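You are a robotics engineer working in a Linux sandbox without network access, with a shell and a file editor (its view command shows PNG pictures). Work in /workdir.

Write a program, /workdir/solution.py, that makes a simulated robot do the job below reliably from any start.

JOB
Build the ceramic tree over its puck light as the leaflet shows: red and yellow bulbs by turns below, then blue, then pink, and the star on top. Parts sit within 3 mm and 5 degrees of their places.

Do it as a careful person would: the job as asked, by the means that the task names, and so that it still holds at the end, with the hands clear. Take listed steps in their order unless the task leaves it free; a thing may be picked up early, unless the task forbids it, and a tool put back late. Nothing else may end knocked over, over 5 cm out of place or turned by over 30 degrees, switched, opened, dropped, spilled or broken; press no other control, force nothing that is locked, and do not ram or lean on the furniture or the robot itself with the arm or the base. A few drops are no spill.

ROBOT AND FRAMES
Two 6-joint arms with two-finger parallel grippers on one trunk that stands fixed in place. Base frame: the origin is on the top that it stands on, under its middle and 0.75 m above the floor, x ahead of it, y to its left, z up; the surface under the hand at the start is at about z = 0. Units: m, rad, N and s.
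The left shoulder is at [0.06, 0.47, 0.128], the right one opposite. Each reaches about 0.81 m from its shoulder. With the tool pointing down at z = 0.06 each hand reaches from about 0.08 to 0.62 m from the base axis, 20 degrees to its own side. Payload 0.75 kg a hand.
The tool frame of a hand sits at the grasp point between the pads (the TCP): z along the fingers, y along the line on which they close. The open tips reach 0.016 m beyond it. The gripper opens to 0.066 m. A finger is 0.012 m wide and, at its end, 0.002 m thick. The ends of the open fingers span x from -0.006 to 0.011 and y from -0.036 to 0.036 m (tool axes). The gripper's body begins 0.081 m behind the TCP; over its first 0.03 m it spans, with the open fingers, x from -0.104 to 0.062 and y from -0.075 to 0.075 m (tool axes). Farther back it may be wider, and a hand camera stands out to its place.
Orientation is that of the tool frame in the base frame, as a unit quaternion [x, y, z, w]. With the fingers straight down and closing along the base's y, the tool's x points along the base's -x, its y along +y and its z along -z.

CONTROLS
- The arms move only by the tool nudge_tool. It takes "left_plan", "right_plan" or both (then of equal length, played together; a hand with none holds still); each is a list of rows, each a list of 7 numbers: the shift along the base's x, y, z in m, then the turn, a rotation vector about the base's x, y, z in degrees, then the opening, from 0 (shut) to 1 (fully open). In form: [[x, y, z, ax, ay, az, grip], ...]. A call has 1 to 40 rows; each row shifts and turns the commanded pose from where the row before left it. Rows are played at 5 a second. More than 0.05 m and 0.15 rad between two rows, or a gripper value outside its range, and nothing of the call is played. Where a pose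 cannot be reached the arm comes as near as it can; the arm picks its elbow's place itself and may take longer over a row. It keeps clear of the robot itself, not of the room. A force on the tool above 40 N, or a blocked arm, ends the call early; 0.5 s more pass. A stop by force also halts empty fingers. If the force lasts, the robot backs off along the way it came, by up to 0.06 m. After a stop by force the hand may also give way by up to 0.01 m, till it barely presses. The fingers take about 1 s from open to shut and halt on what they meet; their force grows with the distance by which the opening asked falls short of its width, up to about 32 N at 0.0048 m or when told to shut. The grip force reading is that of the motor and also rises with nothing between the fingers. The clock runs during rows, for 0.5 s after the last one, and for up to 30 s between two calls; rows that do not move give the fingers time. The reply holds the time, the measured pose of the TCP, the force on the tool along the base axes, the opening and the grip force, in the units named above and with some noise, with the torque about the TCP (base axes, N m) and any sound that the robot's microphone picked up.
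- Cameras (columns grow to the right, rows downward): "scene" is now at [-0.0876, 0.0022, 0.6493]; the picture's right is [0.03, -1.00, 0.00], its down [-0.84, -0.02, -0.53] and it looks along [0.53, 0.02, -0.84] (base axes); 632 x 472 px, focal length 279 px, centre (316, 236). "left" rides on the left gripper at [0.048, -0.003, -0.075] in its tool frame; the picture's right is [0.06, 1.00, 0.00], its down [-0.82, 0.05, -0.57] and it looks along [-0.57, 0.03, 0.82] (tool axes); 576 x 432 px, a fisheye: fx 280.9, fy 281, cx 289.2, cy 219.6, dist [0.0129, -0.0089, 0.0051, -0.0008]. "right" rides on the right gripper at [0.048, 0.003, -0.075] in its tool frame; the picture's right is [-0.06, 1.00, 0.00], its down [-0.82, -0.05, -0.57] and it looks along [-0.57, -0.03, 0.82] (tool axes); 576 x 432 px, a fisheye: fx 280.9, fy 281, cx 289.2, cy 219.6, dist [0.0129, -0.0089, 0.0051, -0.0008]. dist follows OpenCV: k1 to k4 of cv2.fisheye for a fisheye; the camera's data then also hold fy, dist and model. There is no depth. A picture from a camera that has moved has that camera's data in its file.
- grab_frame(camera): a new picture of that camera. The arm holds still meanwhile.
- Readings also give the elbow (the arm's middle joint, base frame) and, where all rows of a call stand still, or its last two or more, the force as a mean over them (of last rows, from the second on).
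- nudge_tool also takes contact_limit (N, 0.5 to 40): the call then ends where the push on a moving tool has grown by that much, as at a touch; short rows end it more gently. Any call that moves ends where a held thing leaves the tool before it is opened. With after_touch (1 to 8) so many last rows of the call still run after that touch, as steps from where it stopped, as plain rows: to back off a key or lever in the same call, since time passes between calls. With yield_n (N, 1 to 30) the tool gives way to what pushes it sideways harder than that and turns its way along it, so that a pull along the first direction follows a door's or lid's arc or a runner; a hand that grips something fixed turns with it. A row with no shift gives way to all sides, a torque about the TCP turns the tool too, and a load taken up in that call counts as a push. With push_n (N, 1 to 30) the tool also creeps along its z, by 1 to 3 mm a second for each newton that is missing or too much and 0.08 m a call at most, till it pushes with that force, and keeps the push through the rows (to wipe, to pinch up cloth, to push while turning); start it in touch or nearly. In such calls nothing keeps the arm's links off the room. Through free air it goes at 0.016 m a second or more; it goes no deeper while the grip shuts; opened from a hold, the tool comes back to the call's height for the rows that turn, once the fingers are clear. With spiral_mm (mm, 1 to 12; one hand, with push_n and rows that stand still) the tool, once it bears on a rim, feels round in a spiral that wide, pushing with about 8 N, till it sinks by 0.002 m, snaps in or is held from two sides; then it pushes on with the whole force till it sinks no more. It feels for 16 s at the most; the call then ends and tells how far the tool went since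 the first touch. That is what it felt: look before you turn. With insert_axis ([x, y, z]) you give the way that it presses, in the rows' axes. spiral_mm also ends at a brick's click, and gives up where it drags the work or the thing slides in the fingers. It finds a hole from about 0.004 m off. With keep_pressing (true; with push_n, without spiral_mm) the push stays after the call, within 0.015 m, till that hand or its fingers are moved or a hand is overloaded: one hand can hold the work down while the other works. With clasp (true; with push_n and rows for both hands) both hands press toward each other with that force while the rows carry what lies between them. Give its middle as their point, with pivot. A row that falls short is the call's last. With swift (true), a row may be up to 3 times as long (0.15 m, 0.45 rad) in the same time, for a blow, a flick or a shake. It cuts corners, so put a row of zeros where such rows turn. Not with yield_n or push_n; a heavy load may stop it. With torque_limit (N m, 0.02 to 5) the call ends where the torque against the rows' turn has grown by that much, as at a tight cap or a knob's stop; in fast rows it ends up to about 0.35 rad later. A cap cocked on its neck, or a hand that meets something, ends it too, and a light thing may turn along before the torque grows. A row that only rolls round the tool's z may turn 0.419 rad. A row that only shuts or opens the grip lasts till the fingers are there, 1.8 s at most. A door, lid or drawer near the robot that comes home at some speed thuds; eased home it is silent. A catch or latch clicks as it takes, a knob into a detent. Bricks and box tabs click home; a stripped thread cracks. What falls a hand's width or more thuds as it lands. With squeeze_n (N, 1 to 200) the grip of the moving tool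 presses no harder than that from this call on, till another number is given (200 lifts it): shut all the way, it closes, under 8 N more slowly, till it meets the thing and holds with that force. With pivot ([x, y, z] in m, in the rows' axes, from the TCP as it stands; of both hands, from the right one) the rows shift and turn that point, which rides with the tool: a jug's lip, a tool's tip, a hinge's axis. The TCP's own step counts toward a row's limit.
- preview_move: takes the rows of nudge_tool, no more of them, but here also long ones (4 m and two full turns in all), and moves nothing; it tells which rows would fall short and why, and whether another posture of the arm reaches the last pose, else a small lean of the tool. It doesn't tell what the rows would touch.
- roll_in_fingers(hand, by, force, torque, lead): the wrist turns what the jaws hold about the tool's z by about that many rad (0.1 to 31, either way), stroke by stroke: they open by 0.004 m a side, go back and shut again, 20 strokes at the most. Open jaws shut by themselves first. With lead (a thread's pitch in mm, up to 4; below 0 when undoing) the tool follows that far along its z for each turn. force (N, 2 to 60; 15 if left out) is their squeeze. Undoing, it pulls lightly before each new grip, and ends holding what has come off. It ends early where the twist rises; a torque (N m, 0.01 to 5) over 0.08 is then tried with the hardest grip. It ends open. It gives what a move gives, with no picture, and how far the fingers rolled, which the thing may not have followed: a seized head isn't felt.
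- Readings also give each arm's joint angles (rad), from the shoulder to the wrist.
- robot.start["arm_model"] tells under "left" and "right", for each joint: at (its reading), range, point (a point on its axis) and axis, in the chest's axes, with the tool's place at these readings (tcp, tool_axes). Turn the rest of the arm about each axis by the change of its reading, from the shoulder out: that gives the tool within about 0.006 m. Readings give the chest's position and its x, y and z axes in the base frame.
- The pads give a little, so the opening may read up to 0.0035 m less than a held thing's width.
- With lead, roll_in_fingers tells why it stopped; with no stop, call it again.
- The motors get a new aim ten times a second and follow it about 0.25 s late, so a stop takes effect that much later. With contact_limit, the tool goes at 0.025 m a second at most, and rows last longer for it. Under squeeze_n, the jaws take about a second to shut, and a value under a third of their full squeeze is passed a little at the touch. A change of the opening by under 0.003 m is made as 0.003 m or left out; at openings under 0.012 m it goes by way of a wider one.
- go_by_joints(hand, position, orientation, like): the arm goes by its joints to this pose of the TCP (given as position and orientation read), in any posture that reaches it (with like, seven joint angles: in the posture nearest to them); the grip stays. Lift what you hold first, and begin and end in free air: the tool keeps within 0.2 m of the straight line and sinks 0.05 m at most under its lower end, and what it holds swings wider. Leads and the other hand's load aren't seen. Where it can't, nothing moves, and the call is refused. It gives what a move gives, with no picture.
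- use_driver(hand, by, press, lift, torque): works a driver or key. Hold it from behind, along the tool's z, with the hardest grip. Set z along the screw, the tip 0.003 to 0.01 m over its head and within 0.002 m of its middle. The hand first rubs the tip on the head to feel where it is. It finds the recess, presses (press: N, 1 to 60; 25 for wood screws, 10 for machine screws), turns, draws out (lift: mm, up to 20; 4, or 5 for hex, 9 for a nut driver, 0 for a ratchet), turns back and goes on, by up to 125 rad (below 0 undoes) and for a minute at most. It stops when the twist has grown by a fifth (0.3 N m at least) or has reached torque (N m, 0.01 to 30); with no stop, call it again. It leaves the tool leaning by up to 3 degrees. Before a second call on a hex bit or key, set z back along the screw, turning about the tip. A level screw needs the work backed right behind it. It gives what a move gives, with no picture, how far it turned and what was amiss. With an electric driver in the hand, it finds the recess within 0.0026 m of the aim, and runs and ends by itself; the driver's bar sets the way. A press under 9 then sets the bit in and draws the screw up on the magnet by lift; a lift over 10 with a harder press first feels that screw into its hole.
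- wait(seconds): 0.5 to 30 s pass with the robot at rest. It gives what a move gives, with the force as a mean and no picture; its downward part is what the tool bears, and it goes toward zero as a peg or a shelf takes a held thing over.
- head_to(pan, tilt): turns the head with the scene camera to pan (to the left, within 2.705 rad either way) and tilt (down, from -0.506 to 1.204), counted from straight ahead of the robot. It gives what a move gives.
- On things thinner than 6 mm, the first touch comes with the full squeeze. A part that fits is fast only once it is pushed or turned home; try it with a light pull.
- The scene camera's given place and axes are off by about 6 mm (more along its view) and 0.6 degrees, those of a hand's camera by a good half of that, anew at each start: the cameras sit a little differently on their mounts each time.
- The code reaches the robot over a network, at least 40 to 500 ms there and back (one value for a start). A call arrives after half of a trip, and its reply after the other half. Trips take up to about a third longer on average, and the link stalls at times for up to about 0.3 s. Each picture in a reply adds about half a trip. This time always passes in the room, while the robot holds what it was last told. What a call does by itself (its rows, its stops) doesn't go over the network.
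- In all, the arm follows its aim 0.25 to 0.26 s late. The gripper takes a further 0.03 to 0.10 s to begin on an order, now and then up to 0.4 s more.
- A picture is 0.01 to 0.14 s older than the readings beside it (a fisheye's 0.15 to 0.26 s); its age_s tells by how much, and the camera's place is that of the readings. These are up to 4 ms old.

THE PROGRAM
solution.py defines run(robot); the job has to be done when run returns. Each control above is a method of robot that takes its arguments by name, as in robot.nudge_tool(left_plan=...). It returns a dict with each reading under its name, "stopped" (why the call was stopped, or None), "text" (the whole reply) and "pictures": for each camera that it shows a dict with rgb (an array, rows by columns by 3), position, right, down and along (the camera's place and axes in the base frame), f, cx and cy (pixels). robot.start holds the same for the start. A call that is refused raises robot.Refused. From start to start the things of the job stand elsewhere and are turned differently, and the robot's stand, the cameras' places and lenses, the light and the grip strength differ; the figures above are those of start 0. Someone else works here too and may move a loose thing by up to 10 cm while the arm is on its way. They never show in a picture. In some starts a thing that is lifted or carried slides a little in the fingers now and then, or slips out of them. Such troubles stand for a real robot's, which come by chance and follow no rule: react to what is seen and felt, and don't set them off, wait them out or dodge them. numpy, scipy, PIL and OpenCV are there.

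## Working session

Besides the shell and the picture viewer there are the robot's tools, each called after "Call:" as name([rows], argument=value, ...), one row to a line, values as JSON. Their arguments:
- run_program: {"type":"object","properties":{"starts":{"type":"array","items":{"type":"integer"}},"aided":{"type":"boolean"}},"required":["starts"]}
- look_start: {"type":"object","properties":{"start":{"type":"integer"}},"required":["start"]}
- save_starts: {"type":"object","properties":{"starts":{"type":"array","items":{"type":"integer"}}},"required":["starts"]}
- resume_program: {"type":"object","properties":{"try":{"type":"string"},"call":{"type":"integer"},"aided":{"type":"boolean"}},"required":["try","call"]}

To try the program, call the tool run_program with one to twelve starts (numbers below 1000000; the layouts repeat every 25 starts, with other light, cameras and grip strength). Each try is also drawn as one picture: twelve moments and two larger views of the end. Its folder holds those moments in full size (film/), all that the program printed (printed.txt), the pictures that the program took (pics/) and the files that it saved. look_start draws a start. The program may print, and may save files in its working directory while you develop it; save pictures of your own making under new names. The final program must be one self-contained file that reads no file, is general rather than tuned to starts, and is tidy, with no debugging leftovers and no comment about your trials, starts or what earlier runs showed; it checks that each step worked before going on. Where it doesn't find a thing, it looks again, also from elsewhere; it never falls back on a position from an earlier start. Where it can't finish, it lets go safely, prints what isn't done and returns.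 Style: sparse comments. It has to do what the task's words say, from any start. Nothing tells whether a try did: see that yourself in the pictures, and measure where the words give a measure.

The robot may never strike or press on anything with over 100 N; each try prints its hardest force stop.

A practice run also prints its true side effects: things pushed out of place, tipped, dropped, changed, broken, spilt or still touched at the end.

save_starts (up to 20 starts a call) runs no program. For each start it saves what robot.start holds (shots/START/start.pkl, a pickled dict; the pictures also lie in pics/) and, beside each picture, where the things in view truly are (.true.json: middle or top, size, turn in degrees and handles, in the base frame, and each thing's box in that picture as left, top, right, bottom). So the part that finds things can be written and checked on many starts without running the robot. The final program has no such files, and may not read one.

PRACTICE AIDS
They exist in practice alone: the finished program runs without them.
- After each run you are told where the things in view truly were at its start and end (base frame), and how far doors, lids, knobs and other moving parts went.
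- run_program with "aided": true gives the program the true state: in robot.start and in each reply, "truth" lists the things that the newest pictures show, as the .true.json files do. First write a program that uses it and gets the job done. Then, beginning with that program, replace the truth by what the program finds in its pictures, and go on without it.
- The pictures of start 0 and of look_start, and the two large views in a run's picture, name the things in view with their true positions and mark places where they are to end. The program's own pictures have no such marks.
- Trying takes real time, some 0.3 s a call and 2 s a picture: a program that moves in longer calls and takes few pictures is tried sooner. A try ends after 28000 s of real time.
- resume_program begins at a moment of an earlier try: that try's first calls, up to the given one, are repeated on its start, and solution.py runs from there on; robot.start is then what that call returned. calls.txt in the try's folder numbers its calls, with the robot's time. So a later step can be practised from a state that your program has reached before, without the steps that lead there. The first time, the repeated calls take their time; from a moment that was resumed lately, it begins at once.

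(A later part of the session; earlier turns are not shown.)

```bash
cd /workdir; cat src/h_job.py
```

```text
# ---------------------------------------------------------------- picking and placing

RISE = 0.035
AIM_ERRORS = np.array([[0, 0], [0, 0], [0, 0], [1.8, 0], [-1.8, 0], [0, 1.8], [0, -1.8], [3.4, 0], [-3.4, 0]]) * MM


class Builder(Bench):
    """Takes things up and puts them in place."""

    def goal(self, thing):
        """Where a thing belongs. As in the leaflet, a red, a blue and a pink socket line up behind the axis."""
        if thing.socket:
            return thing.socket[0].seat(thing.socket[1])
        if thing in (self.puck, self.tiers[0]):
            return frame(self.base.place + BASE_SEAT * UP)
        below = self.tiers[self.tiers.index(thing) - 1]
        return upright(apply(below.T, below.shoulder * UP), wrap(yaw_of(below.T), below.symmetry) / 2)

    def places(self, thing, goal, held):
        """The tool's poses that put a held thing at its goal."""
        return [goal @ upright((0, 0, 0), a) @ inv(held) for a in np.arange(0, 2 * np.pi - 0.01, thing.symmetry)]

    def best_place(self, arm, thing, goal, held, room):
        points = hand_points(thing.span(inv(held)) + 0.010)
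        rated = [(self.rate(arm, T, points, room, RISE), T) for T in self.places(thing, goal, held)]
        rated.sort(key=lambda t: t[0])
        return next(((cost, T) for cost, T in rated if cost < np.inf and arm.reaches(T)), (np.inf, None))

    def plan(self, thing, goal, grasps=None):
        """The cheapest way to take a thing so that it can be put at a goal: cost, arm and grasp."""
        room, best = self.room(thing), (np.inf, None, None)
        slack = 0.003 * UP * thing.lying
        arms = [arm for arm in self.arms_for(thing.place) if norm(thing.place - arm.chain.shoulder) < 0.8]
        for arm in arms:
            # The robot judges its clearance from itself with the fingers as they are.
            if arm.near(thing.place) and arm.opening > thing.width + PLAY + 0.01:
                arm.grip(thing.width + PLAY)
        for cost, poses in grasps or thing.grasps():
            for arm in arms:
                if cost >= best[0]:
                    return best
                points, placing = hand_points(thing.span(poses[0]) + PLAY), {}
                ratings = [self.rate(arm, shifted(thing.T @ T, slack), points, room, RISE) for T in poses]
                for k, picking in sorted(enumerate(ratings), key=lambda t: t[1]):
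                    if cost + picking >= best[0]:
                        break
                    alike = k % round(thing.symmetry / (2 * np.pi) * len(thing.spins))
                    if alike not in placing:
                        placing[alike] = self.best_place(arm, thing, goal, inv(poses[k]), room)[0]
                    if cost + picking + placing[alike] < best[0] and arm.reaches(thing.T @ poses[k]):
                        best = cost + picking + placing[alike], arm, poses[k]
        return best

    def settle(self, arm, T, tolerance, point=PAD, tries=4):
        """Corrects the tool's pose until a point of it is within a level and a vertical tolerance (mm)."""
        for _ in range(tries):
            miss = apply(T, point) - apply(arm.T, point)
            if norm(miss[:2]) < tolerance[0] * MM and abs(miss[2]) < tolerance[1] * MM:
                return
            try:
                arm.move(T, stride=0.008)
            except OutOfReach:
                if norm(miss) > 0.005:
                    raise

    def approach(self, thing, goal, grasps):
        """Brings a hand over a thing, until a look from there confirms the plan. Gives arm and grasp."""
        for _ in range(4):
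            _, arm, grasp = self.plan(thing, goal, grasps)
            if arm is None:
                break
            planned, opening = thing.T, thing.span(grasp) + PLAY
            self.travel(arm, arm.raised(planned @ grasp, RISE), opening)
            view = arm.look()
            if not self.sight(view, thing):
                raise Trouble('the %s is not where it was' % thing.name)
            self.watch(view)
            self.note_bulbs(view, thing)
            T = thing.T @ grasp
            gap = self.room(thing).clearance(apply(shifted(T, 0.003 * UP * thing.lying), hand_points(opening)))
            moved = norm(difference(thing.T, planned) * [1, 1, 1, 0.02, 0.02, 0.02])
            if moved < 0.004 and gap > -0.002 and arm.reaches(T):
                return arm, grasp
        raise OutOfReach('no grasp of the %s lets it be put in place' % thing.name)

    def close_on(self, arm, thing, grasp):
        T = thing.T @ grasp
        self.settle(arm, arm.raised(T, 0.026), (2, 5))
        arm.move(arm.raised(T, 0.004), stride=0.008)
        self.settle(arm, T, (1, 2), tries=3)
        arm.grip(0, squeeze_n=thing.squeeze)

    def way_out(self, thing):
        """The shift that brings a lying thing from under the rim of the tree."""
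        tier = self.tiers[0]
        if not thing.lying or tier.where != 'tree':
            return 0 * UP
        offsets = (apply(thing.T, np.vstack(thing.parts)) - tier.place) * [1, 1, 0]
        out = unit(offsets.mean(0))
        return out * max(norm(tier.sockets[0, :2]) + 0.014 - (offsets @ out).min(), 0)

    def pick(self, thing, goal, grasps=None):
        """Takes a thing up and tells with which arm."""
        arm, grasp = self.approach(thing, goal, grasps)
        self.close_on(arm, thing, grasp)
        if abs(arm.width - thing.span(grasp)) > 0.004:
            thing.sure = False
            self.let_go(arm)
            raise Trouble('the %s was not caught' % thing.name)
        held, thing.where = inv(arm.T) @ thing.T, 'hand'
        if thing.lying:
            # The fingers have turned it parallel to themselves.
            k = np.abs(held[1, :3]).argmax()
            turn = rot(np.cross(held[:3, k], [0, np.sign(held[1, k]), 0]))
            held = frame(PAD, turn) @ shifted(held, -PAD)
        arm.hold(thing, shifted(held, [0, -apply(held, apply(grasp, PAD)[2] * UP)[1], 0]))
        T = shifted(thing.T @ grasp, self.way_out(thing))
        arm.move(arm.raised(T, 0.012), stride=0.005, free=False, rest=0)
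        arm.move(arm.raised(T, RISE), stride=0.012)
        return arm

    def let_go(self, arm):
        heavy = arm.thing is not None and arm.thing.sag
        arm.hold(None)
        if heavy:
            arm.move(arm.T, free=False, rest=0)
        arm.grip(arm.width + 0.012, rest=1)
        arm.move(arm.raised(arm.T, 0.012), arm.raised(arm.T, RISE), stride=0.008)

    def measure_held(self, view):
        """Measures how the thing sits in the fingers."""
        arm, thing = view.arm, view.arm.thing
        T, axes = view.tool @ arm.held, view.tool[:3, :3]
        lever = T[:3, 3] - apply(view.tool, PAD)
        if isinstance(thing, Tier):
            guess, which, uv = match_holes(view, thing.sockets, T, 0.015, 12 * DEG, 0.006)
            freedom = np.vstack([freedoms((1.5, 0.5, 1.5), (0.7, 3, 0), axes, lever), freedoms((0, 0, 0), (0, 0, 3))])
            T = fit_points(view, thing.sockets[which], uv, T, freedom)[0] if len(which) else None
        elif thing is self.puck:
            T = measure_puck(view, T, 0.006, freedoms((2, 0.6, 1), (0, 0, 0), axes), axes[:, 2])
        else:
            T = measure_shaded(view, thing, T)
        if T is not None:
            arm.held = inv(view.tool) @ T
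        return T is not None

    def vantage(self, arm, T, ring):
        """The nearest pose to T from which the camera sees a ring of points past the fingers and their load."""
        view, room = View(self.robot.start['pictures'][arm.side]), self.room()
        solids = [apply(arm.held, part) for part in arm.thing.parts] + finger_points(arm.width)
        away, points = -unit(T[:3, 0] * [1, 1, 0]), np.vstack([hand_points(arm.width), arm.load])
        for aside, rise in sorted(np.mgrid[0:49:3, 0:31:10].reshape(2, -1).T * MM, key=sum):
            pose = shifted(T, aside * away + rise * UP)
            view.T = pose @ arm.mount
            if sample(stencil(view, pose, solids, view.rgb.shape[:2]), view.project(ring)).any():
                continue
            if room.clearance(apply(pose, points)) > 0.004 and arm.joints_for(pose, 0.04) is not None:
                return pose
        return T

    def hover(self, arm, goal, margin):
        """Holds the thing over its goal, with a socket in view by a margin. Gives its pose relative to the goal."""
        thing, room = arm.thing, self.room()
        for lean in thing.leans:
            cost, T = self.best_place(arm, thing, goal, nudged(arm.held, np.array([0, 0, 0, 0, lean * DEG, 0])), room)
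            if cost < np.inf:
                break
        else:
            raise Trouble('the %s cannot be put in place as it is held' % thing.name)
        above = shifted(T, (thing.entry + 0.018) * UP)
        self.travel(arm, self.vantage(arm, above, goal[:3, 3] + lathe([(margin, 8)], 12)) if thing.socket else above)
        return inv(goal) @ T @ arm.held

    def find_seat(self, view, tier, k):
        """The place for a peg in a socket that is seen empty, or None."""
        self.note_turn(view, tier)
        miss = self.open_socket(view, tier, k, 0.0045)
        return None if miss is None else shifted(tier.seat(k), miss)

    def aim(self, arm):
        """The tool's pose that puts the held thing in its place, as seen from just above."""
        socket = arm.thing.socket
        for margin in (7, 8, 10, 12, 14):
            goal = self.goal(arm.thing)
            held, spin = arm.held, self.hover(arm, goal, margin)
            view = arm.look()
            self.measure_held(view)
            seen = self.find_seat(view, *socket) if socket else goal
            slide = norm(difference(arm.held, held) * [1, 1, 1, 0.05, 0.05, 0.05])
            if seen is not None and slide < 0.0035 and norm(difference(seen, goal)[:3]) < 0.005:
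                return seen @ spin @ inv(arm.held)
        raise Trouble('the place of the %s is not seen' % arm.thing.name)

    def sink(self, arm, T):
        """Lowers the hand against the joints' friction, but not against an obstacle. Tells whether it got down."""
        lower, bearing = T, arm.force[2]
        for _ in range(3):
            arm.move(lower, stride=0.003, free=False)
            high = arm.place[2] - T[2, 3]
            if high < 0.0035 or arm.force[2] - min(bearing, 0) > 7:
                break
            lower = shifted(lower, -min(high, 0.005) * UP)
        return high < 0.35 * arm.thing.entry

    def insert(self, arm, T):
        """Feeds a peg into its socket in steps too short to tip the tier. Tells whether it may now drop home."""
        tip, extra = arm.held[:3, 3], 0.0
        for height in (0.008, 0.0045, 0.0015):
            for _ in range(4):
                arm.move(shifted(T, (height - extra) * UP), stride=0.003, free=False)
                *aside, high = apply(arm.T, tip) - apply(T, tip)
                if high < 0.0033:
                    return True
                if high < height + 0.0018 and (norm(aside) < 0.0015 or high < 0.006):
                    break
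                if arm.force[2] > 3.5:
                    return False
                extra += np.clip(high - height, 0, 0.003) * (arm.force[2] < 1.5)
            else:
                return False
        return False

    def lower(self, arm, error):
        """Lowers the held thing into its place, aimed off by a possible error. Tells whether it went in."""
        T = self.aim(arm)
        T = shifted(T, tool_pose((0, 0, 0), yaw_of(T @ np.diag([-1, 1, -1, 1])))[:3, :2] @ error)
        above = shifted(T, (arm.thing.entry + 0.003) * UP)
        height = max(arm.place[2] - above[2, 3] - 0.008, 0.007)
        arm.move(shifted(above, height * UP), shifted(above, 0.002 * UP), stride=0.008)
        self.settle(arm, above, (0.8, 3.5), arm.held[:3, 3])
        if self.insert(arm, T) if arm.thing.socket else self.sink(arm, T):
            return True
        arm.move(shifted(above, 0.005 * UP), stride=0.008, free=False)
        return False

    def install(self, thing):
        """Carries a thing to its place and lets go. Gives a picture of it there."""
        arm = self.pick(thing, self.goal(thing))
        if isinstance(thing, Tier):
            self.measure_held(arm.look())
        for error in AIM_ERRORS:
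            if self.lower(arm, error):
                thing.put(self.goal(thing), bool(thing.socket), 'tree')
                self.let_go(arm)
                return arm.look()
        raise Trouble('the %s does not go into its place' % thing.name)

    def twist(self, tier, angle):
        """Turns a tier on its seat."""
        goal = tier.T @ upright((0, 0, 0), angle)
        _, arm, grasp = self.plan(tier, goal)
        if arm is None:
            raise OutOfReach('the %s cannot be turned' % tier.name)
        self.travel(arm, shifted(tier.T @ grasp, RISE * UP), tier.width + PLAY)
        self.close_on(arm, tier, grasp)
        arm.move(goal @ grasp, free=False)
        self.turn(tier, angle)
        self.let_go(arm)

    def free_places(self, arm, radius):
        """Places on the table with room round them, the best first."""
        room, ring = self.room(), np.vstack([circle(radius, 0.004, 12), [0.004 * UP]])
        places = np.mgrid[0.05:0.5:0.025, -0.5:0.5:0.025, 0:1].reshape(3, -1).T
        places = places[(np.abs(norm(places - arm.chain.shoulder) - 0.38) < 0.13) & (norm(places) > 0.19)]
        gaps = np.array([room.clearance(p + ring, 20) for p in places])
        order = np.argsort(0.1 * norm(places - arm.place) - np.minimum(gaps, 0.05))
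        return places[order][gaps[order] > 0.01]

    def set_down(self, arm, goal):
        thing = arm.thing
        cost, T = self.best_place(arm, thing, shifted(goal, 0.003 * UP), arm.held, self.room())
        if cost < np.inf:
            self.travel(arm, shifted(T, RISE * UP))
            arm.move(shifted(T, -0.003 * UP), stride=0.005, free=False)
            thing.put(goal)
            self.let_go(arm)
        return cost < np.inf

    def landing(self, thing, T):
        """Where to look first for a thing that was lost at the pose T."""
        tops = [BASE_SEAT] + [tier.place[2] + tier.shoulder for tier in self.tiers if tier.where == 'tree']
        on_tree = not isinstance(thing, Bulb) and norm((T[:3, 3] - self.base.place)[:2]) < 0.03
        return upright([T[0, 3], T[1, 3], max(tops) * on_tree], yaw_of(T))

    def recover(self):
        """Leaves both hands empty and clear after a mishap."""
        for arm in (self.left, self.right):
            thing = arm.thing
            if thing is not None:
                arm.grip(0)
                if arm.width < thing.width - 0.004:
                    thing.put(self.landing(thing, arm.T @ arm.held))
                    arm.hold(None)
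                    arm.grip(PLAY)
            if self.room().clearance(apply(arm.T, np.vstack([hand_points(arm.width), arm.load]))) < 0.01:
                arm.move(self.lifted(arm, arm.T, arm.place[2] + RISE), stride=0.01, free=False)
            if arm.thing is not None:
                for place in self.free_places(arm, norm(thing.points[:, :2]).max())[:40]:
                    # The star is let go aslant, so that it comes to lie on its face.
                    slant = frame(R=rot([0, 25 * DEG * (thing is self.star), 0]))
                    poses = [upright(place, a) @ slant for a in np.arange(0, thing.symmetry, 2 * SPIN)]
                    if isinstance(thing, Ornament):
                        poses += [thing.laid(place, arm.azimuth(place) + a) for a in (np.pi, 0)]
                    if any(self.set_down(arm, T) for T in poses):
                        break
```

```bash
cd /workdir; sed -n 700,792p runs/038_start132/log.txt | cut -c1-200; echo; sed -n 600,760p runs/038_start122/log.txt | grep -nE "STEP|SINK|note_turn|twist|turn" | cut -c1-200 | head -70
```

```text
STEP fit_tier ['small tier'] 817.2
   move travel r [446.8 -81.6 138.2] err [ 2.1 -0.9  2.9  0.1 -0.2 -0. ] w 66.0 F [2.2 0.8 0.9] 821.4  
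 view 82 look_at/inspect right 821.4 dt 0.0 crept [0. 0. 0.]
  note_holes ('small tier', True, array([448.7, -76.6,   0.2,   0. ,   0. ,  11.7]), array([-0.3, -0.1, -0. ,  0.8,  0.3, -2.2]))
  sight ('small tier', True, array([448.7, -76.6,   0.2,   0. ,   0. ,  11.7]), 'moved', array([-0.,  0.,  0., -0., -0., -0.]))
  plan ('small tier', np.float64(0.29), 'right', 0)
   move travel r [449.6 -75.  112.2] err [ 0.3 -0.3  6.5  0.3 -0.4  0. ] w 39.2 F [-4.2 -3.4 -0.1] 824.3  
 view 83 approach/pick right 825.6 dt 1.3 crept [-0.  -0.  -0.1]
  note_holes ('small tier', True, array([448.7, -76.7,   0.2,   0. ,   0. ,  11.7]), array([-0.3, -0.1, -0.1,  0.8,  0.3, -2.3]))
  sight ('small tier', True, array([448.7, -76.7,   0.2,   0. ,   0. ,  11.7]), 'moved', array([ 0.1, -0.1,  0. , -0. , -0. ,  0. ]))
   move settle r [449.5 -75.3  91.5] err [ 0.1 -0.6 -5.3 -0.4  0.4  0. ] w 36.0 F [-0.5 -1.3 -0.5] 828.3  
   move settle r [449.4 -75.1  92.2] err [ 0.1 -0.3 -4.6 -0.5  0.2 -0. ] w 36.0 F [-2.5 -2.  -1.4] 829.8  
   move close_on r [449.4 -74.3  74.3] err [ 0.   0.5 -0.4 -0.2 -0.  -0.1] w 36.0 F [ 2.3  2.2 -0.3] 831.6  
   move settle r [449.1 -73.4  70.8] err [-0.3  1.4  0.   0.1  0.  -0.1] w 36.0 F [-0.7 -0.3 -1.1] 833.0  
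   move settle r [448.9 -74.6  69.2] err [-0.4  0.2 -1.5 -0.1  0.1 -0.1] w 36.0 F [1.6 2.9 0.5] 834.4  
   move close_on r [448.9 -74.6  69.5] err [0. 0. 0. 0. 0. 0.] w 18.4 F [-0.6 -0.1 -0.7] 836.0  
   move pick r [449.1 -74.3  81.8] err [-0.3  0.5 -1.  -0.1  0.  -0.1] w 18.2 F [ 0.9  0.7 -1.3] 837.7  
   move pick r [449.3 -74.1 106.3] err [-0.1  0.7  0.6 -0.  -0.1 -0.1] w 18.2 F [-1.1 -0.1 -2.6] 839.4  
 view 84 install/fit_tier right 840.7 dt 1.3 crept [ 0.1 -0.   0.3]
  measure_held (True, 'grip point', array([2.1, 0. , 9.3]), 'change', array([ 0.3,  0. ,  0. , -0. ,  0.3,  0.1]))
   move travel r [308.8 -51.3 253.9] err [-2.1 -3.   8.5  0.7 -0.2  0.1] w 18.2 F [-4.  -4.1 -4.5] 848.4  
 view 85 aim/lower right 849.7 dt 1.3 crept [ 0.  -0.1  0.2]
  measure_held (True, 'grip point', array([2.1, 0. , 9.3]), 'change', array([ 0.1,  0. ,  0. , -0. ,  0.1,  0. ]))
   move lower r [313.5 -46.2 226. ] err [ 2.5  2.1 -6.5 -0.5  0.2 -0.1] w 18.2 F [2.1 3.6 1.2] 852.8  
   move settle r [312.7 -47.6 226.1] err [ 1.8  0.7 -4.3 -0.4  0.2  0. ] w 18.2 F [3.2 5.4 0.6] 854.2  
   move settle r [310.9 -49.  230.4] err [-0.  -0.7 -0.  -0.1  0.1 -0. ] w 18.2 F [2.6 5.8 2.6] 855.6  
   move sink r [311.9 -48.4 212.2] err [ 1.  -0.1  1.9  0.1 -0.2 -0.1] w 17.6 F [-0.4  0.2 -2.1] 858.4  
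  SINK small tier True [ 1.  -0.1  1.9  0.1 -0.2 -0. ]
   move let_go r [311.8 -48.9 212.6] err [-0.1 -0.5  0.3 -0.1  0.1 -0. ] w 17.6 F [ 0.2  1.9 -0.4] 859.6  
   move let_go r [312.2 -49.1 212.8] err [0. 0. 0. 0. 0. 0.] w 29.6 F [-0.5  0.9  0.1] 861.0  
   move let_go r [312.5 -49.6 252.5] err [ 0.3 -0.5  4.8  0.2 -0.3 -0.1] w 29.6 F [-2.9 -5.2 -3. ] 863.4  
 view 86 install/fit_tier right 864.9 dt 1.5 crept [-0.1  0.   0.3]
  note_holes ('small tier', True, array([311. , -50.2, 140.1,   0. ,  -0.1,  -8.1]), array([-0.3, -0.1, -0.1,  0.8,  0.3, -2.3]))
  sight ('small tier', True, array([311. , -50.2, 140.1,   0. ,  -0.1,  -8.1]), 'moved', array([ 1.1, -0.1, -1. ,  0. , -0.1, -8.3]))
   move travel r [308.9 -54.1 270.3] err [ 0.7  0.6 -3.  -0.   0.1  0. ] w 65.6 F [ 0.2  1.  -0.3] 867.7  
 view 87 look_at/fit_tier right 867.7 dt 0.0 crept [0. 0. 0.]
  note_holes ('small tier', True, array([311. , -50.1, 140.1,   0. ,  -0.1,  -8.1]), array([-0.3, -0.1, -0.1,  0.8,  0.3, -2.3]))
  sight ('small tier', True, array([311. , -50.1, 140.1,   0. ,  -0.1,  -8.1]), 'moved', array([-0. ,  0.1, -0.1,  0. ,  0. ,  0.1]))
   move travel r [314.7 -54.4 274.7] err [ 0.4 -0.1  1.5  0.1  0.  -0. ] w 65.6 F [0.9 1.5 1.3] 871.5  
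 view 88 look_at/fit_tier right 872.8 dt 1.3 crept [-0.  -0.1 -0.1]
  note_holes ('small tier', True, array([311.1, -50.1, 140.8,   0.3,  -0.2,  -8.4]), array([-0.3, -0. , -0.1,  0.7,  0.3, -2.2]))
  sight ('small tier', True, array([311.1, -50.1, 140.8,   0.3,  -0.2,  -8.4]), 'moved', array([ 0.1, -0. ,  0.8,  0.3, -0.1, -0.3]))
   move travel r [306.6 -49.9 270.6] err [ 0.9 -0.6 -3.4 -0.3  0.1 -0.1] w 65.6 F [-0.3  0.7 -1. ] 878.7  
 view 89 look_at/fit_tier right 880.0 dt 1.3 crept [-0.1  0.   0.4]
  note_holes ('small tier', True, array([311. , -50.2, 140.6,   0.2,  -0.3,  -8.4]), array([-0.3, -0. , -0.1,  0.7,  0.4, -2.1]))
  sight ('small tier', True, array([311. , -50.2, 140.6,   0.2,  -0.3,  -8.4]), 'moved', array([-0.1, -0.1, -0.2, -0.1, -0. ,  0. ]))
REDO
STEP fit_tier ['small tier'] 880.0
   move travel r [307.7 -56.2 276.8] err [-0.2 -1.1  1.2  0.1 -0.3 -0. ] w 65.6 F [2.2 3.1 1.8] 883.8  
 view 90 look_at/inspect right 883.8 dt 0.0 crept [0. 0. 0.]
  note_holes ('small tier', True, array([311. , -50.1, 140.5,   0.2,  -0.2,  -8.3]), array([-0.3, -0. , -0.1,  0.7,  0.4, -2.1]))
  sight ('small tier', True, array([311. , -50.1, 140.5,   0.2,  -0.2,  -8.3]), 'moved', array([ 0. ,  0.1, -0.1,  0. ,  0. ,  0. ]))
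  plan ('small tier', np.float64(0.29), 'right', 0)
   move travel r [311.7 -50.2 247.1] err [-0.3 -1.4  1.2 -0.  -0.2  0. ] w 34.8 F [1.  0.7 0.8] 886.2  
 view 91 approach/pick right 887.5 dt 1.3 crept [ 0.1 -0.  -0.1]
  note_holes ('small tier', True, array([311. , -50.1, 140.4,   0.1,  -0.2,  -8.3]), array([-0.3, -0. , -0.1,  0.7,  0.4, -2.2]))
  sight ('small tier', True, array([311. , -50.1, 140.4,   0.1,  -0.2,  -8.3]), 'moved', array([ 0.,  0., -0., -0.,  0.,  0.]))
   move settle r [312.7 -48.3 233.8] err [ 0.7  0.4 -3.1 -0.3  0.1  0. ] w 34.8 F [1.5 3.2 0.8] 890.1  
   move close_on r [312.7 -48.6 213.4] err [ 0.7  0.1 -1.5 -0.2  0.   0. ] w 34.8 F [ 0.3 -0.4  0. ] 892.0  
   move settle r [312.3 -49.  210.8] err [ 0.3 -0.3 -0.2  0.  -0.1  0.1] w 34.8 F [-1.1 -0.1 -1.2] 893.4  
   move close_on r [312.  -49.  211.1] err [0. 0. 0. 0. 0. 0.] w 18.2 F [-1.4 -1.1  0. ] 895.0  
   move pick r [311.2 -50.3 228. ] err [-0.7 -1.6  5.1  0.4 -0.3  0.1] w 18.2 F [-1.7 -1.7 -2.3] 896.6  
   move pick r [311.1 -51.1 253. ] err [-0.9 -2.4  7.1  0.6 -0.5  0. ] w 18.2 F [0.2 2.2 0.9] 898.2  
 view 92 install/fit_tier right 899.5 dt 1.3 crept [ 0.1  0.  -0.3]
  measure_held (True, 'grip point', array([ 1.9,  0. , 10.7]), 'change', array([ 0.1,  0. ,  0. , -0. ,  0.1,  0.3]))
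   move travel r [311.6 -47.9 245.6] err [ 0.9  0.6 -1.2 -0.3 -0.1 -0.4] w 18.2 F [-0.8  0.4 -0.6] 901.6  
 view 93 aim/lower right 903.0 dt 1.4 crept [0. 0. 0.]
  measure_held (True, 'grip point', array([ 1.9,  0. , 10.7]), 'change', array([ 0.,  0.,  0., -0.,  0.,  0.]))
   move lower r [312.  -47.1 229.4] err [ 1.2  1.4 -4.4 -0.4  0.   0.3] w 18.2 F [3.1 5.  1.7] 905.7  
   move settle r [311. -48. 229.] err [ 0.3  0.5 -2.8 -0.3  0.  -0.1] w 18.2 F [-0.3  0.8 -0.8] 907.1  
   move sink r [310.9 -48.4 211.7] err [ 0.1  0.1 -0.1 -0.  -0.  -0.1] w 18.0 F [ 0.8  1.  -0.7] 909.6  
  SINK small tier True [ 0.1  0.1 -0.1 -0.  -0.  -0.1]
   move let_go r [311.1 -48.4 211.7] err [ 0.2  0.  -0.   0.1 -0.  -0. ] w 18.0 F [0.8 3.  0.9] 910.8  
   move let_go r [310.6 -48.9 212.5] err [0. 0. 0. 0. 0. 0.] w 30.0 F [-1.5 -2.6 -2. ] 912.2  
   move let_go r [310.8 -49.6 251.3] err [ 0.2 -0.8  3.9  0.1 -0.3 -0.1] w 30.0 F [-1.8 -4.4 -2.9] 914.7  
 view 94 install/fit_tier right 916.0 dt 1.3 crept [-0.1 -0.   0.7]
  note_holes ('small tier', True, array([310.6, -49.5, 140.2,  -0. ,  -0.1,  -1.1]), array([-0.3, -0. , -0.1,  0.7,  0.4, -2.2]))
  sight ('small tier', True, array([310.6, -49.5, 140.2,  -0. ,  -0.1,  -1.1]), 'moved', array([ 0.8,  0.6, -0.9, -0. , -0.1, -1.2]))
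   move travel r [308.5 -53.5 270.1] err [ 0.6  0.5 -3.2 -0.2 -0.  -0. ] w 66.0 F [2.7 4.9 2.6] 918.7  
 view 95 look_at/fit_tier right 918.7 dt 0.0 crept [0. 0. 0.]
  note_holes ('small tier', True, array([310.6, -49.5, 140.1,   0. ,  -0.1,  -1. ]), array([-0.3, -0. , -0.1,  0.7,  0.4, -2.2]))
  sight ('small tier', True, array([310.6, -49.5, 140.1,   0. ,  -0.1,  -1. ]), 'moved', array([-0.1,  0. , -0. ,  0. ,  0. ,  0.1]))
   move travel r [313.6 -53.5 273.4] err [-0.2  0.1  0.1  0.  -0.2 -0. ] w 66.0 F [0.6 1.2 0. ] 922.5  
 view 96 look_at/fit_tier right 923.8 dt 1.3 crept [ 0.  -0.1 -0.2]
  note_holes ('small tier', True, array([310.5, -49.5, 140.2,   0. ,  -0.1,  -1. ]), array([-0.3, -0. , -0.1,  0.7,  0.4, -2.2]))
  sight ('small tier', True, array([310.5, -49.5, 140.2,   0. ,  -0.1,  -1. ]), 'moved', array([-0.1, -0. ,  0. , -0. ,  0. ,  0. ]))
   move travel r [305.9 -48.7 271.3] err [ 0.7 -0.2 -2.1 -0.2  0.2  0.2] w 66.0 F [ 1.1  1.  -0.6] 929.6  
 view 97 look_at/fit_tier right 931.0 dt 1.4 crept [0.  0.1 0.3]
  note_holes ('small tier', True, array([310.6, -49.4, 140.1,  -0. ,  -0.1,  -1. ]), array([-0.3, -0. , -0.1,  0.7,  0.4, -2.2]))
  sight ('small tier', True, array([310.6, -49.4, 140.1,  -0. ,  -0.1,  -1. ]), 'moved', array([ 0.1,  0.1, -0.1, -0. , -0.1, -0. ]))
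STEP fit_bulbs [] 931.0
STEP fit_bulb ['small tier'] 931.0
  plan ('pink bulb', np.float64(0.84), 'right', 0)

6:  SINK blue bulb True [-0.1  0.1  1.  -0.   0.  -0.1]
12:STEP fit_bulb ['medium tier'] 771.5
40:  SINK blue bulb True [-1.9 -2.2  2.1 -0.4  0.3  0.2]
47:STEP fit_bulb ['medium tier'] 810.8
73:  SINK blue bulb True [-0.3  0.6  3.1  0.   0.1  0.1]
135:   move twist r [308.  -45.6 163.3] err [ 0.8  0.4  1.3  0.3 -0.  -0.1] w 31.6 F [0.8 1.9 1.3] 870.3  
140:STEP fit_bulbs [] 874.1
```

```bash
cd /workdir; sed -n 578,790p runs/038_start122/log.txt | grep -vE "^  plan" | cut -c1-170 | head -190
```

```text
STEP fit_bulb ['medium tier'] 732.4
   move travel r [ 103.3 -171.7   64.4] err [ 0.1  1.2 -1.  -0.1  0.   0.1] w 27.8 F [0.6 1.1 0. ] 741.5  
 view 73 approach/pick right 741.5 dt 0.0 crept [0. 0. 0.]
   fit blue bulb 0.7 [-0.5  0.4 -0.3  0.   0.   0. ]
   fit blue bulb 0.69 [-0.5  0.3  0.   0.   0.   0. ]
  sight ('blue bulb', np.True_, array([ 102.8, -174.7,   -0. ,    0. ,    0. ,    0. ]), 'moved', array([-0.5,  0.3,  0. ,  0. ,  0. ,  0. ]))
   move settle r [ 102.4 -173.9   55.8] err [-0.4 -1.3 -0.7 -0.1  0.  -0.1] w 27.8 F [ 0.6 -1.6 -0.5] 744.2  
   move close_on r [ 102.3 -174.1   34.6] err [-0.5 -1.4  0.1 -0.3  0.2  0.2] w 27.8 F [-0.2 -0.2 -1.1] 746.0  
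   move settle r [ 103.1 -172.4   31.4] err [ 0.3  0.3  0.9  0.3  0.  -0. ] w 27.8 F [ 0.4 -0.1 -0.5] 747.4  
   move close_on r [ 103.  -172.4   31.3] err [0. 0. 0. 0. 0. 0.] w 12.0 F [-0.5  0.2  2.7] 749.6  
   move pick r [ 103.  -173.1   43. ] err [ 0.2 -0.4  0.5  0.2  0.1 -0.1] w 12.0 F [-0.1 -0.4 -2.5] 751.2  
   move pick r [ 102.5 -172.7   65.9] err [-0.2 -0.   0.4  0.3  0.  -0.2] w 12.0 F [ 1.  -0.9 -1.1] 752.8  
   move travel r [257.6  -6.3 156.2] err [-1.5  1.1 -0.4  0.4  0.1 -0.1] w 12.0 F [0.4 2.8 0.9] 757.4  
 view 74 aim/lower right 757.4 dt 0.0 crept [0. 0. 0.]
  measure_held (True, 'grip point', array([ 2.3,  0. , 11.1]), 'change', array([ 0.1,  0. , -0.3, -0. ,  0.2, -0. ]))
  find_seat [-0.7 -0.6 -0. ]
   move lower r [261.6 -10.7 142.5] err [ 0.7 -0.8 -0.9 -0.3  0.2  0.1] w 12.0 F [ 0.4 -0.1 -0.5] 760.2  
   move settle r [261.9  -8.9 141.9] err [ 1.1  1.   0.5  0.1 -0.   0.1] w 12.0 F [1.5 2.5 0.7] 761.6  
   move settle r [260.7  -9.2 139.8] err [-0.1  0.7 -1.6  0.   0.1  0.1] w 12.0 F [1.  3.1 2.1] 763.0  
   move insert r [260.3 -10.9 134.4] err [-0.5 -0.9 -2.  -0.   0.1 -0.3] w 12.0 F [0.8 2.  0.3] 764.6  
   move insert r [261.2  -9.1 133.5] err [ 0.4  0.8  0.6  0.  -0.  -0.1] w 12.0 F [-0.6 -0.1  0. ] 766.0  
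   move insert r [260.7  -9.9 129.4] err [-0.1  0.1 -0.5 -0.   0.  -0.1] w 12.0 F [2.2 3.9 1.6] 767.6  
  SINK blue bulb True [-0.1  0.1  1.  -0.   0.  -0.1]
   move let_go r [260.4  -9.9 129.4] err [0. 0. 0. 0. 0. 0.] w 23.9 F [ 1.7  2.2 -0.3] 769.0  
   move let_go r [259.9 -10.5 164.2] err [-0.5 -0.6 -0.1 -0.2  0.2 -0.2] w 23.9 F [-0.8 -0.6 -1.4] 771.5  
 view 75 install/fit_ornament right 771.5 dt 0.0 crept [0. 0. 0.]
   fit blue bulb 0.68 [-0.5 -0.6  0.   0.   0.   0. ]
  seated ('blue bulb', 2, True)
STEP fit_bulb ['medium tier'] 771.5
   move travel r [ 266.2 -325.3   70. ] err [ 0.3  0.6 -3.   0.1  0.1 -0.2] w 27.9 F [2.3 1.9 1.3] 779.2  
 view 76 approach/pick right 779.2 dt 0.0 crept [0. 0. 0.]
   fit blue bulb 0.67 [-0.7  0.2 -0.6  0.   0.   0. ]
   fit blue bulb 0.67 [-0.9  0.1 -0.   0.   0.   0. ]
  sight ('blue bulb', np.True_, array([ 264. , -327.5,    7.5,    0. ,    0. ,    0. ]), 'moved', array([-0.9,  0.1, -0. ,  0. ,  0. ,  0. ]))
   move settle r [ 263.2 -326.2   64.1] err [-2.  -0.3  0.1  0.1  0.1 -0.2] w 27.9 F [-0.7 -0.6 -0.2] 781.6  
   move close_on r [ 265.8 -326.2   43.4] err [ 0.6 -0.3  1.5  0.2  0.   0.2] w 27.9 F [ 0.4  0.3 -1.4] 783.4  
   move settle r [ 263.9 -325.6   38.7] err [-1.3  0.4  0.7 -0.1  0.1 -0.2] w 27.9 F [-1.6 -0.3  0.6] 784.9  
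   move settle r [ 265.1 -325.7   36.9] err [-0.   0.2 -1.1 -0.1  0.1  0.2] w 27.9 F [-0.7  0.4 -0.6] 786.2  
   move close_on r [ 265.7 -326.2   36.9] err [0. 0. 0. 0. 0. 0.] w 11.6 F [0.  0.8 2. ] 788.4  
   move pick r [ 264.5 -326.9   49. ] err [-0.7 -1.  -1.   0.1 -0.1 -0.2] w 11.6 F [-1.5  0.3 -0.3] 790.0  
   move pick r [ 264.5 -325.9   74. ] err [-0.7 -0.   1.   0.3 -0.4  0.2] w 11.6 F [-0.3 -0.8 -0.9] 791.9  
   move travel r [318.2 -96.7 154.2] err [-0.   1.2  0.1 -0.1  0.1 -0.3] w 11.6 F [-1.7 -3.2 -1.8] 795.6  
 view 77 aim/lower right 795.6 dt 0.0 crept [0. 0. 0.]
  measure_held (True, 'grip point', array([2.3, 0. , 9.4]), 'change', array([ 0.3,  0. , -0. ,  0. ,  0.3,  0. ]))
  find_seat [-1.8 -1.2  0. ]
   move lower r [ 315.7 -101.3  140.8] err [-1.3  0.5 -0.3 -0.1  0.3 -0.1] w 11.6 F [-0.8 -0.2  0.3] 798.3  
   move settle r [ 318.3 -101.9  138.8] err [ 1.3 -0.1 -0.3  0.2 -0.1 -0.1] w 11.6 F [2.5 2.3 1.7] 799.7  
   move settle r [ 318.1 -101.9  138.9] err [ 1.1 -0.1 -0.3  0.1 -0.1 -0.1] w 11.6 F [1.2 1.6 0.3] 801.1  
   move settle r [ 317.5 -101.1  139. ] err [ 0.5  0.7 -0.1  0.2 -0.2 -0.1] w 11.6 F [2. 1. 0.] 802.5  
   move settle r [ 317.  -102.5  138.8] err [-0.1 -0.7 -0.4 -0.1  0.1  0.2] w 11.6 F [-0.8 -1.1 -0.5] 803.9  
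   move insert r [ 316.7 -102.   133.3] err [-0.3 -0.1 -0.8  0.   0.   0.2] w 11.6 F [ 0.1  1.3 -0.1] 805.5  
   move insert r [ 315.1 -104.   128.2] err [-1.9 -2.1 -2.4 -0.3  0.3  0.2] w 11.6 F [-1.4 -1.2 -1.9] 806.9  
  SINK blue bulb True [-1.9 -2.2  2.1 -0.4  0.3  0.2]
   move let_go r [ 315.2 -103.8  128.6] err [0. 0. 0. 0. 0. 0.] w 23.7 F [ 0.3 -0.7 -0.7] 808.3  
   move let_go r [ 314.9 -103.8  162.9] err [-0.3 -0.  -0.7  0.  -0.  -0. ] w 23.7 F [ 0.9  0.9 -1.1] 810.8  
 view 78 install/fit_ornament right 810.8 dt 0.0 crept [0. 0. 0.]
  TURNED medium tier -2.8
   fit blue bulb 0.65 [-1.3 -1.1  0.   0.   0.   0. ]
  seated ('blue bulb', 4, True)
STEP fit_bulb ['medium tier'] 810.8
   move travel r [ 445.5 -307.5   64.3] err [ 2.4 -0.2 -1.2  0.1  0.1 -0. ] w 28.6 F [ 0.4 -0.1 -0.6] 816.6  
 view 79 approach/pick right 816.6 dt 0.0 crept [0. 0. 0.]
   fit blue bulb 0.65 [ 0.   0.6 -0.6  0.   0.   0. ]
   fit blue bulb 0.63 [-0.3  0.5  0.   0.   0.   0. ]
  sight ('blue bulb', np.True_, array([ 440.9, -307.5,   -0. ,    0. ,    0. ,    0. ]), 'moved', array([-0.3,  0.5,  0. ,  0. ,  0. ,  0. ]))
   move settle r [ 442.5 -307.3   56.4] err [-0.3 -0.5 -0.1  0.  -0.1  0.1] w 28.6 F [2.3 0.9 1. ] 819.2  
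   move close_on r [ 440.4 -308.5   35.1] err [-2.5 -1.5  0.6 -0.1  0.  -0.2] w 28.6 F [-3.3 -1.1 -0.9] 821.0  
   move settle r [ 442.1 -307.9   31.1] err [-0.8 -1.   0.6 -0.1  0.1 -0.2] w 28.6 F [-2.3 -1.3 -1.3] 822.4  
   move settle r [ 443.7 -306.8   30.4] err [ 0.9  0.  -0.1  0.1 -0.1 -0.2] w 28.6 F [1.1 0.3 0.8] 823.9  
   move close_on r [ 443.7 -307.    30.5] err [0. 0. 0. 0. 0. 0.] w 11.7 F [-0.1  0.1 -0.2] 826.1  
   move pick r [ 442.3 -306.    41.1] err [-0.5  0.8 -1.3  0.1  0.  -0.1] w 11.7 F [ 1.1 -0.4 -0.9] 827.7  
   move pick r [ 443.  -306.4   64.9] err [ 0.2  0.4 -0.6  0.1  0.   0.2] w 12.0 F [ 0.  -0.5 -0.7] 830.0  
   move travel r [260.6 -73.1 155.7] err [-0.9 -1.   0.1  0.1 -0.   0. ] w 11.8 F [-1.4 -2.  -1.3] 835.0  
 view 80 aim/lower right 835.0 dt 0.0 crept [0. 0. 0.]
  measure_held (True, 'grip point', array([ 2.6,  0. , 10.2]), 'change', array([ 0. ,  0. , -0.3, -0. ,  0.6, -0. ]))
  find_seat [-1.2 -1.4 -0. ]
   move lower r [257.  -74.1 141.8] err [-0.4  0.9 -0.5 -0.  -0.  -0.1] w 11.8 F [ 0.3 -0.4 -0.7] 837.7  
   move settle r [257.5 -73.7 139.8] err [ 0.1  1.3 -0.5  0.3 -0.  -0.1] w 11.8 F [1.6 2.7 0.6] 839.2  
   move settle r [257.5 -75.4 140. ] err [ 0.1 -0.3 -0.3 -0.1  0.  -0. ] w 11.8 F [ 0.6  0.  -0.7] 840.6  
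   move insert r [256.7 -75.3 136.1] err [-0.8 -0.3  0.9 -0.1  0.1 -0. ] w 11.8 F [-1.  -2.8 -0.8] 842.2  
   move insert r [257.2 -74.2 131.9] err [-0.3  0.8  0.1  0.   0.1  0.1] w 11.8 F [-0.8 -1.5 -0.7] 843.8  
   move insert r [257.1 -74.4 130.4] err [-0.3  0.6  1.6  0.1  0.1  0.1] w 11.8 F [0.2 2.3 1.2] 845.4  
  SINK blue bulb True [-0.3  0.6  3.1  0.   0.1  0.1]
   move let_go r [257.2 -74.4 130.3] err [0. 0. 0. 0. 0. 0.] w 23.8 F [-0.4  0.6 -0.3] 846.8  
   move let_go r [256.8 -74.  166.1] err [-0.3  0.4  0.8  0.   0.  -0.2] w 23.8 F [-0.2 -0.5 -0.8] 849.2  
 view 81 install/fit_ornament right 849.2 dt 0.0 crept [0. 0. 0.]
  TURNED medium tier -1.2
   fit blue bulb 0.71 [ 0.3 -0.8  0.   0.   0.   0. ]
  seated ('blue bulb', 3, True)
   move travel r [310.5 -79.6 251.6] err [-1.3  0.8  0.4  0.1  0.  -0. ] w 66.0 F [-0.3 -0.4 -1. ] 853.2  
 view 82 look_at/fit_bulbs right 853.2 dt 0.0 crept [0. 0. 0.]
   fit red bulb 0.0 [ 3.9 -3.6  0.   0.   0.   0. ]
  seated ('red bulb', 2, None)
   fit red bulb 0.61 [ 0.4 -1.7  0.   0.   0.   0. ]
  seated ('red bulb', 0, True)
   fit red bulb 0.0 [0. 0. 0. 0. 0. 0.]
  seated ('red bulb', 4, None)
   fit yellow bulb 0.0 [0. 0. 0. 0. 0. 0.]
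  seated ('yellow bulb', 5, None)
   fit yellow bulb 0.0 [ 3.2 -3.8  0.   0.   0.   0. ]
  seated ('yellow bulb', 1, None)
   fit yellow bulb 0.0 [ 2.8 -2.8  0.   0.   0.   0. ]
  seated ('yellow bulb', 3, None)
   fit blue bulb 0.73 [ 0.2 -1.5  0.   0.   0.   0. ]
  seated ('blue bulb', 3, True)
   fit blue bulb 0.83 [-0.8 -1.   0.   0.   0.   0. ]
  seated ('blue bulb', 4, True)
   fit blue bulb 0.69 [-0.6 -2.   0.   0.   0.   0. ]
  seated ('blue bulb', 1, True)
   fit blue bulb 0.79 [-0.2 -1.5 -0.   0.   0.   0. ]
  seated ('blue bulb', 0, True)
   fit blue bulb 0.67 [-0.2 -2.9 -0.   0.   0.   0. ]
  seated ('blue bulb', 2, True)
   move travel r [274.5 -58.9 252.5] err [-0.5 -0.   1.2  0.2 -0.2 -0. ] w 66.0 F [0.3 0.7 0.1] 857.6  
 view 83 look_at/fit_bulbs right 857.6 dt 0.0 crept [0. 0. 0.]
   fit red bulb 0.58 [ 0.2 -1.3  0.   0.   0.   0. ]
  seated ('red bulb', 2, True)
   fit red bulb 0.0 [-3.2 -4.1 -0.   0.   0.   0. ]
  seated ('red bulb', 0, None)
   fit red bulb 0.65 [ 0.3 -0.  -0.   0.   0.   0. ]
  seated ('red bulb', 4, True)
   fit yellow bulb 0.0 [-2.9 -3.3 -0.   0.   0.   0. ]
  seated ('yellow bulb', 5, None)
   fit yellow bulb 0.0 [-3.2 -2.5  0.   0.   0.   0. ]
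  seated ('yellow bulb', 1, None)
   fit yellow bulb 0.0 [0. 0. 0. 0. 0. 0.]
  seated ('yellow bulb', 3, None)
   fit blue bulb 0.73 [ 0.8 -1.4 -0.   0.   0.   0. ]
  seated ('blue bulb', 3, True)
   fit blue bulb 0.72 [-0.8 -1.7  0.   0.   0.   0. ]
  seated ('blue bulb', 4, True)
   fit blue bulb 0.71 [-0.8 -1.6 -0.   0.   0.   0. ]
  seated ('blue bulb', 1, True)
   fit blue bulb 0.79 [ 0.3 -1.4 -0.   0.   0.   0. ]
  seated ('blue bulb', 0, True)
   fit blue bulb 0.72 [-0.3 -2.2  0.   0.   0.   0. ]
  seated ('blue bulb', 2, True)
   move travel r [306.4 -48.3 199.3] err [-1.2 -2.   2.3 -0.1 -0.1 -0.1] w 48.0 F [ 0.2 -0.5 -1.2] 860.9  
   move settle r [308.  -45.8 186.7] err [ 0.4  0.5 -1.3  0.1  0.  -0. ] w 48.0 F [-1.1 -1.2 -1. ] 862.5  
   move close_on r [308.3 -45.5 162.2] err [ 0.8  0.7 -3.7  0.1  0.   0. ] w 48.0 F [2.2 4.2 1.8] 864.3  
   move settle r [307.8 -46.  159.6] err [ 0.2  0.3 -2.4 -0.   0.1  0.1] w 48.0 F [1.8 4.1 1. ] 865.7  
   move settle r [307.7 -46.4 161.2] err [ 0.1 -0.1 -0.8 -0.   0.1  0.1] w 48.0 F [-0.2 -1.1 -2. ] 867.1  
   move close_on r [307.8 -46.3 161.6] err [0. 0. 0. 0. 0. 0.] w 31.6 F [-0.2 -0.5 -0.2] 868.7  
   move twist r [308.  -45.6 163.3] err [ 0.8  0.4  1.3  0.3 -0.  -0.1] w 31.6 F [0.8 1.9 1.3] 870.3  
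  TURNED medium tier 9.6
   move let_go r [308.6 -45.9 163.5] err [0. 0. 0. 0. 0. 0.] w 43.6 F [ 0.   0.  -0.6] 871.7  
   move let_go r [308.6 -45.6 199.7] err [ 0.1  0.3  1.2  0.2  0.  -0.1] w 43.6 F [0.2 0.6 0.4] 874.1  
REDO
STEP fit_bulbs [] 874.1
   move travel r [312.8 -80.7 252. ] err [ 1.  -0.4  0.8  0.1  0.2 -0. ] w 65.7 F [1.5 0.7 0.7] 876.8  
 view 84 look_at/fit_bulbs right 876.8 dt 0.0 crept [0. 0. 0.]
   fit red bulb 0.0 [ 1.3 -1.2  0.   0.   0.   0. ]
  seated ('red bulb', 2, None)
   fit red bulb 0.75 [ 0.2 -1.5  0.   0.   0.   0. ]
  seated ('red bulb', 0, True)
   fit red bulb 0.0 [0. 0. 0. 0. 0. 0.]
  seated ('red bulb', 4, None)
   fit yellow bulb 0.0 [0. 0. 0. 0. 0. 0.]
  seated ('yellow bulb', 5, None)
   fit yellow bulb 0.54 [-0.1 -2.6  0.   0.   0.   0. ]
  seated ('yellow bulb', 1, True)
   fit yellow bulb 0.7 [ 1.5 -1.9  0.   0.   0.   0. ]
  seated ('yellow bulb', 3, True)
   fit blue bulb 0.76 [ 0.4 -0.4  0.   0.   0.   0. ]
  seated ('blue bulb', 3, True)
   fit blue bulb 0.84 [-0.4  0.   0.   0.   0.   0. ]
  seated ('blue bulb', 4, True)
   fit blue bulb 0.68 [ 0.1 -1.5 -0.   0.   0.   0. ]
  seated ('blue bulb', 1, True)
   fit blue bulb 0.79 [-0.1 -1.1  0.   0.   0.   0. ]
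  seated ('blue bulb', 0, True)
   fit blue bulb 0.7 [ 0.4 -1.5 -0.   0.   0.   0. ]
  seated ('blue bulb', 2, True)
   move travel r [275.  -58.1 250.7] err [ 0.   0.8 -0.6  0.4 -0.1  0.1] w 65.7 F [ 0.  -0.1 -0.1] 881.1  
 view 85 look_at/fit_bulbs right 881.1 dt 0.0 crept [0. 0. 0.]
   fit red bulb 0.61 [-0.3 -1.3  0.   0.   0.   0. ]
  seated ('red bulb', 2, True)
   fit red bulb 0.0 [-3.2 -4.   0.   0.   0.   0. ]
  seated ('red bulb', 0, None)
   fit red bulb 0.63 [-0.1 -0.1 -0.   0.   0.   0. ]
  seated ('red bulb', 4, True)
   fit yellow bulb 0.0 [-2.9 -3.3 -0.   0.   0.   0. ]
  seated ('yellow bulb', 5, None)
   fit yellow bulb 0.0 [-2.5 -4.5  0.   0.   0.   0. ]
  seated ('yellow bulb', 1, None)
   fit yellow bulb 0.0 [0. 0. 0. 0. 0. 0.]
  seated ('yellow bulb', 3, None)
   fit blue bulb 0.73 [ 0.3 -0.4  0.   0.   0.   0. ]
  seated ('blue bulb', 3, True)
   fit blue bulb 0.71 [-0.6 -0.8 -0.   0.   0.   0. ]
```

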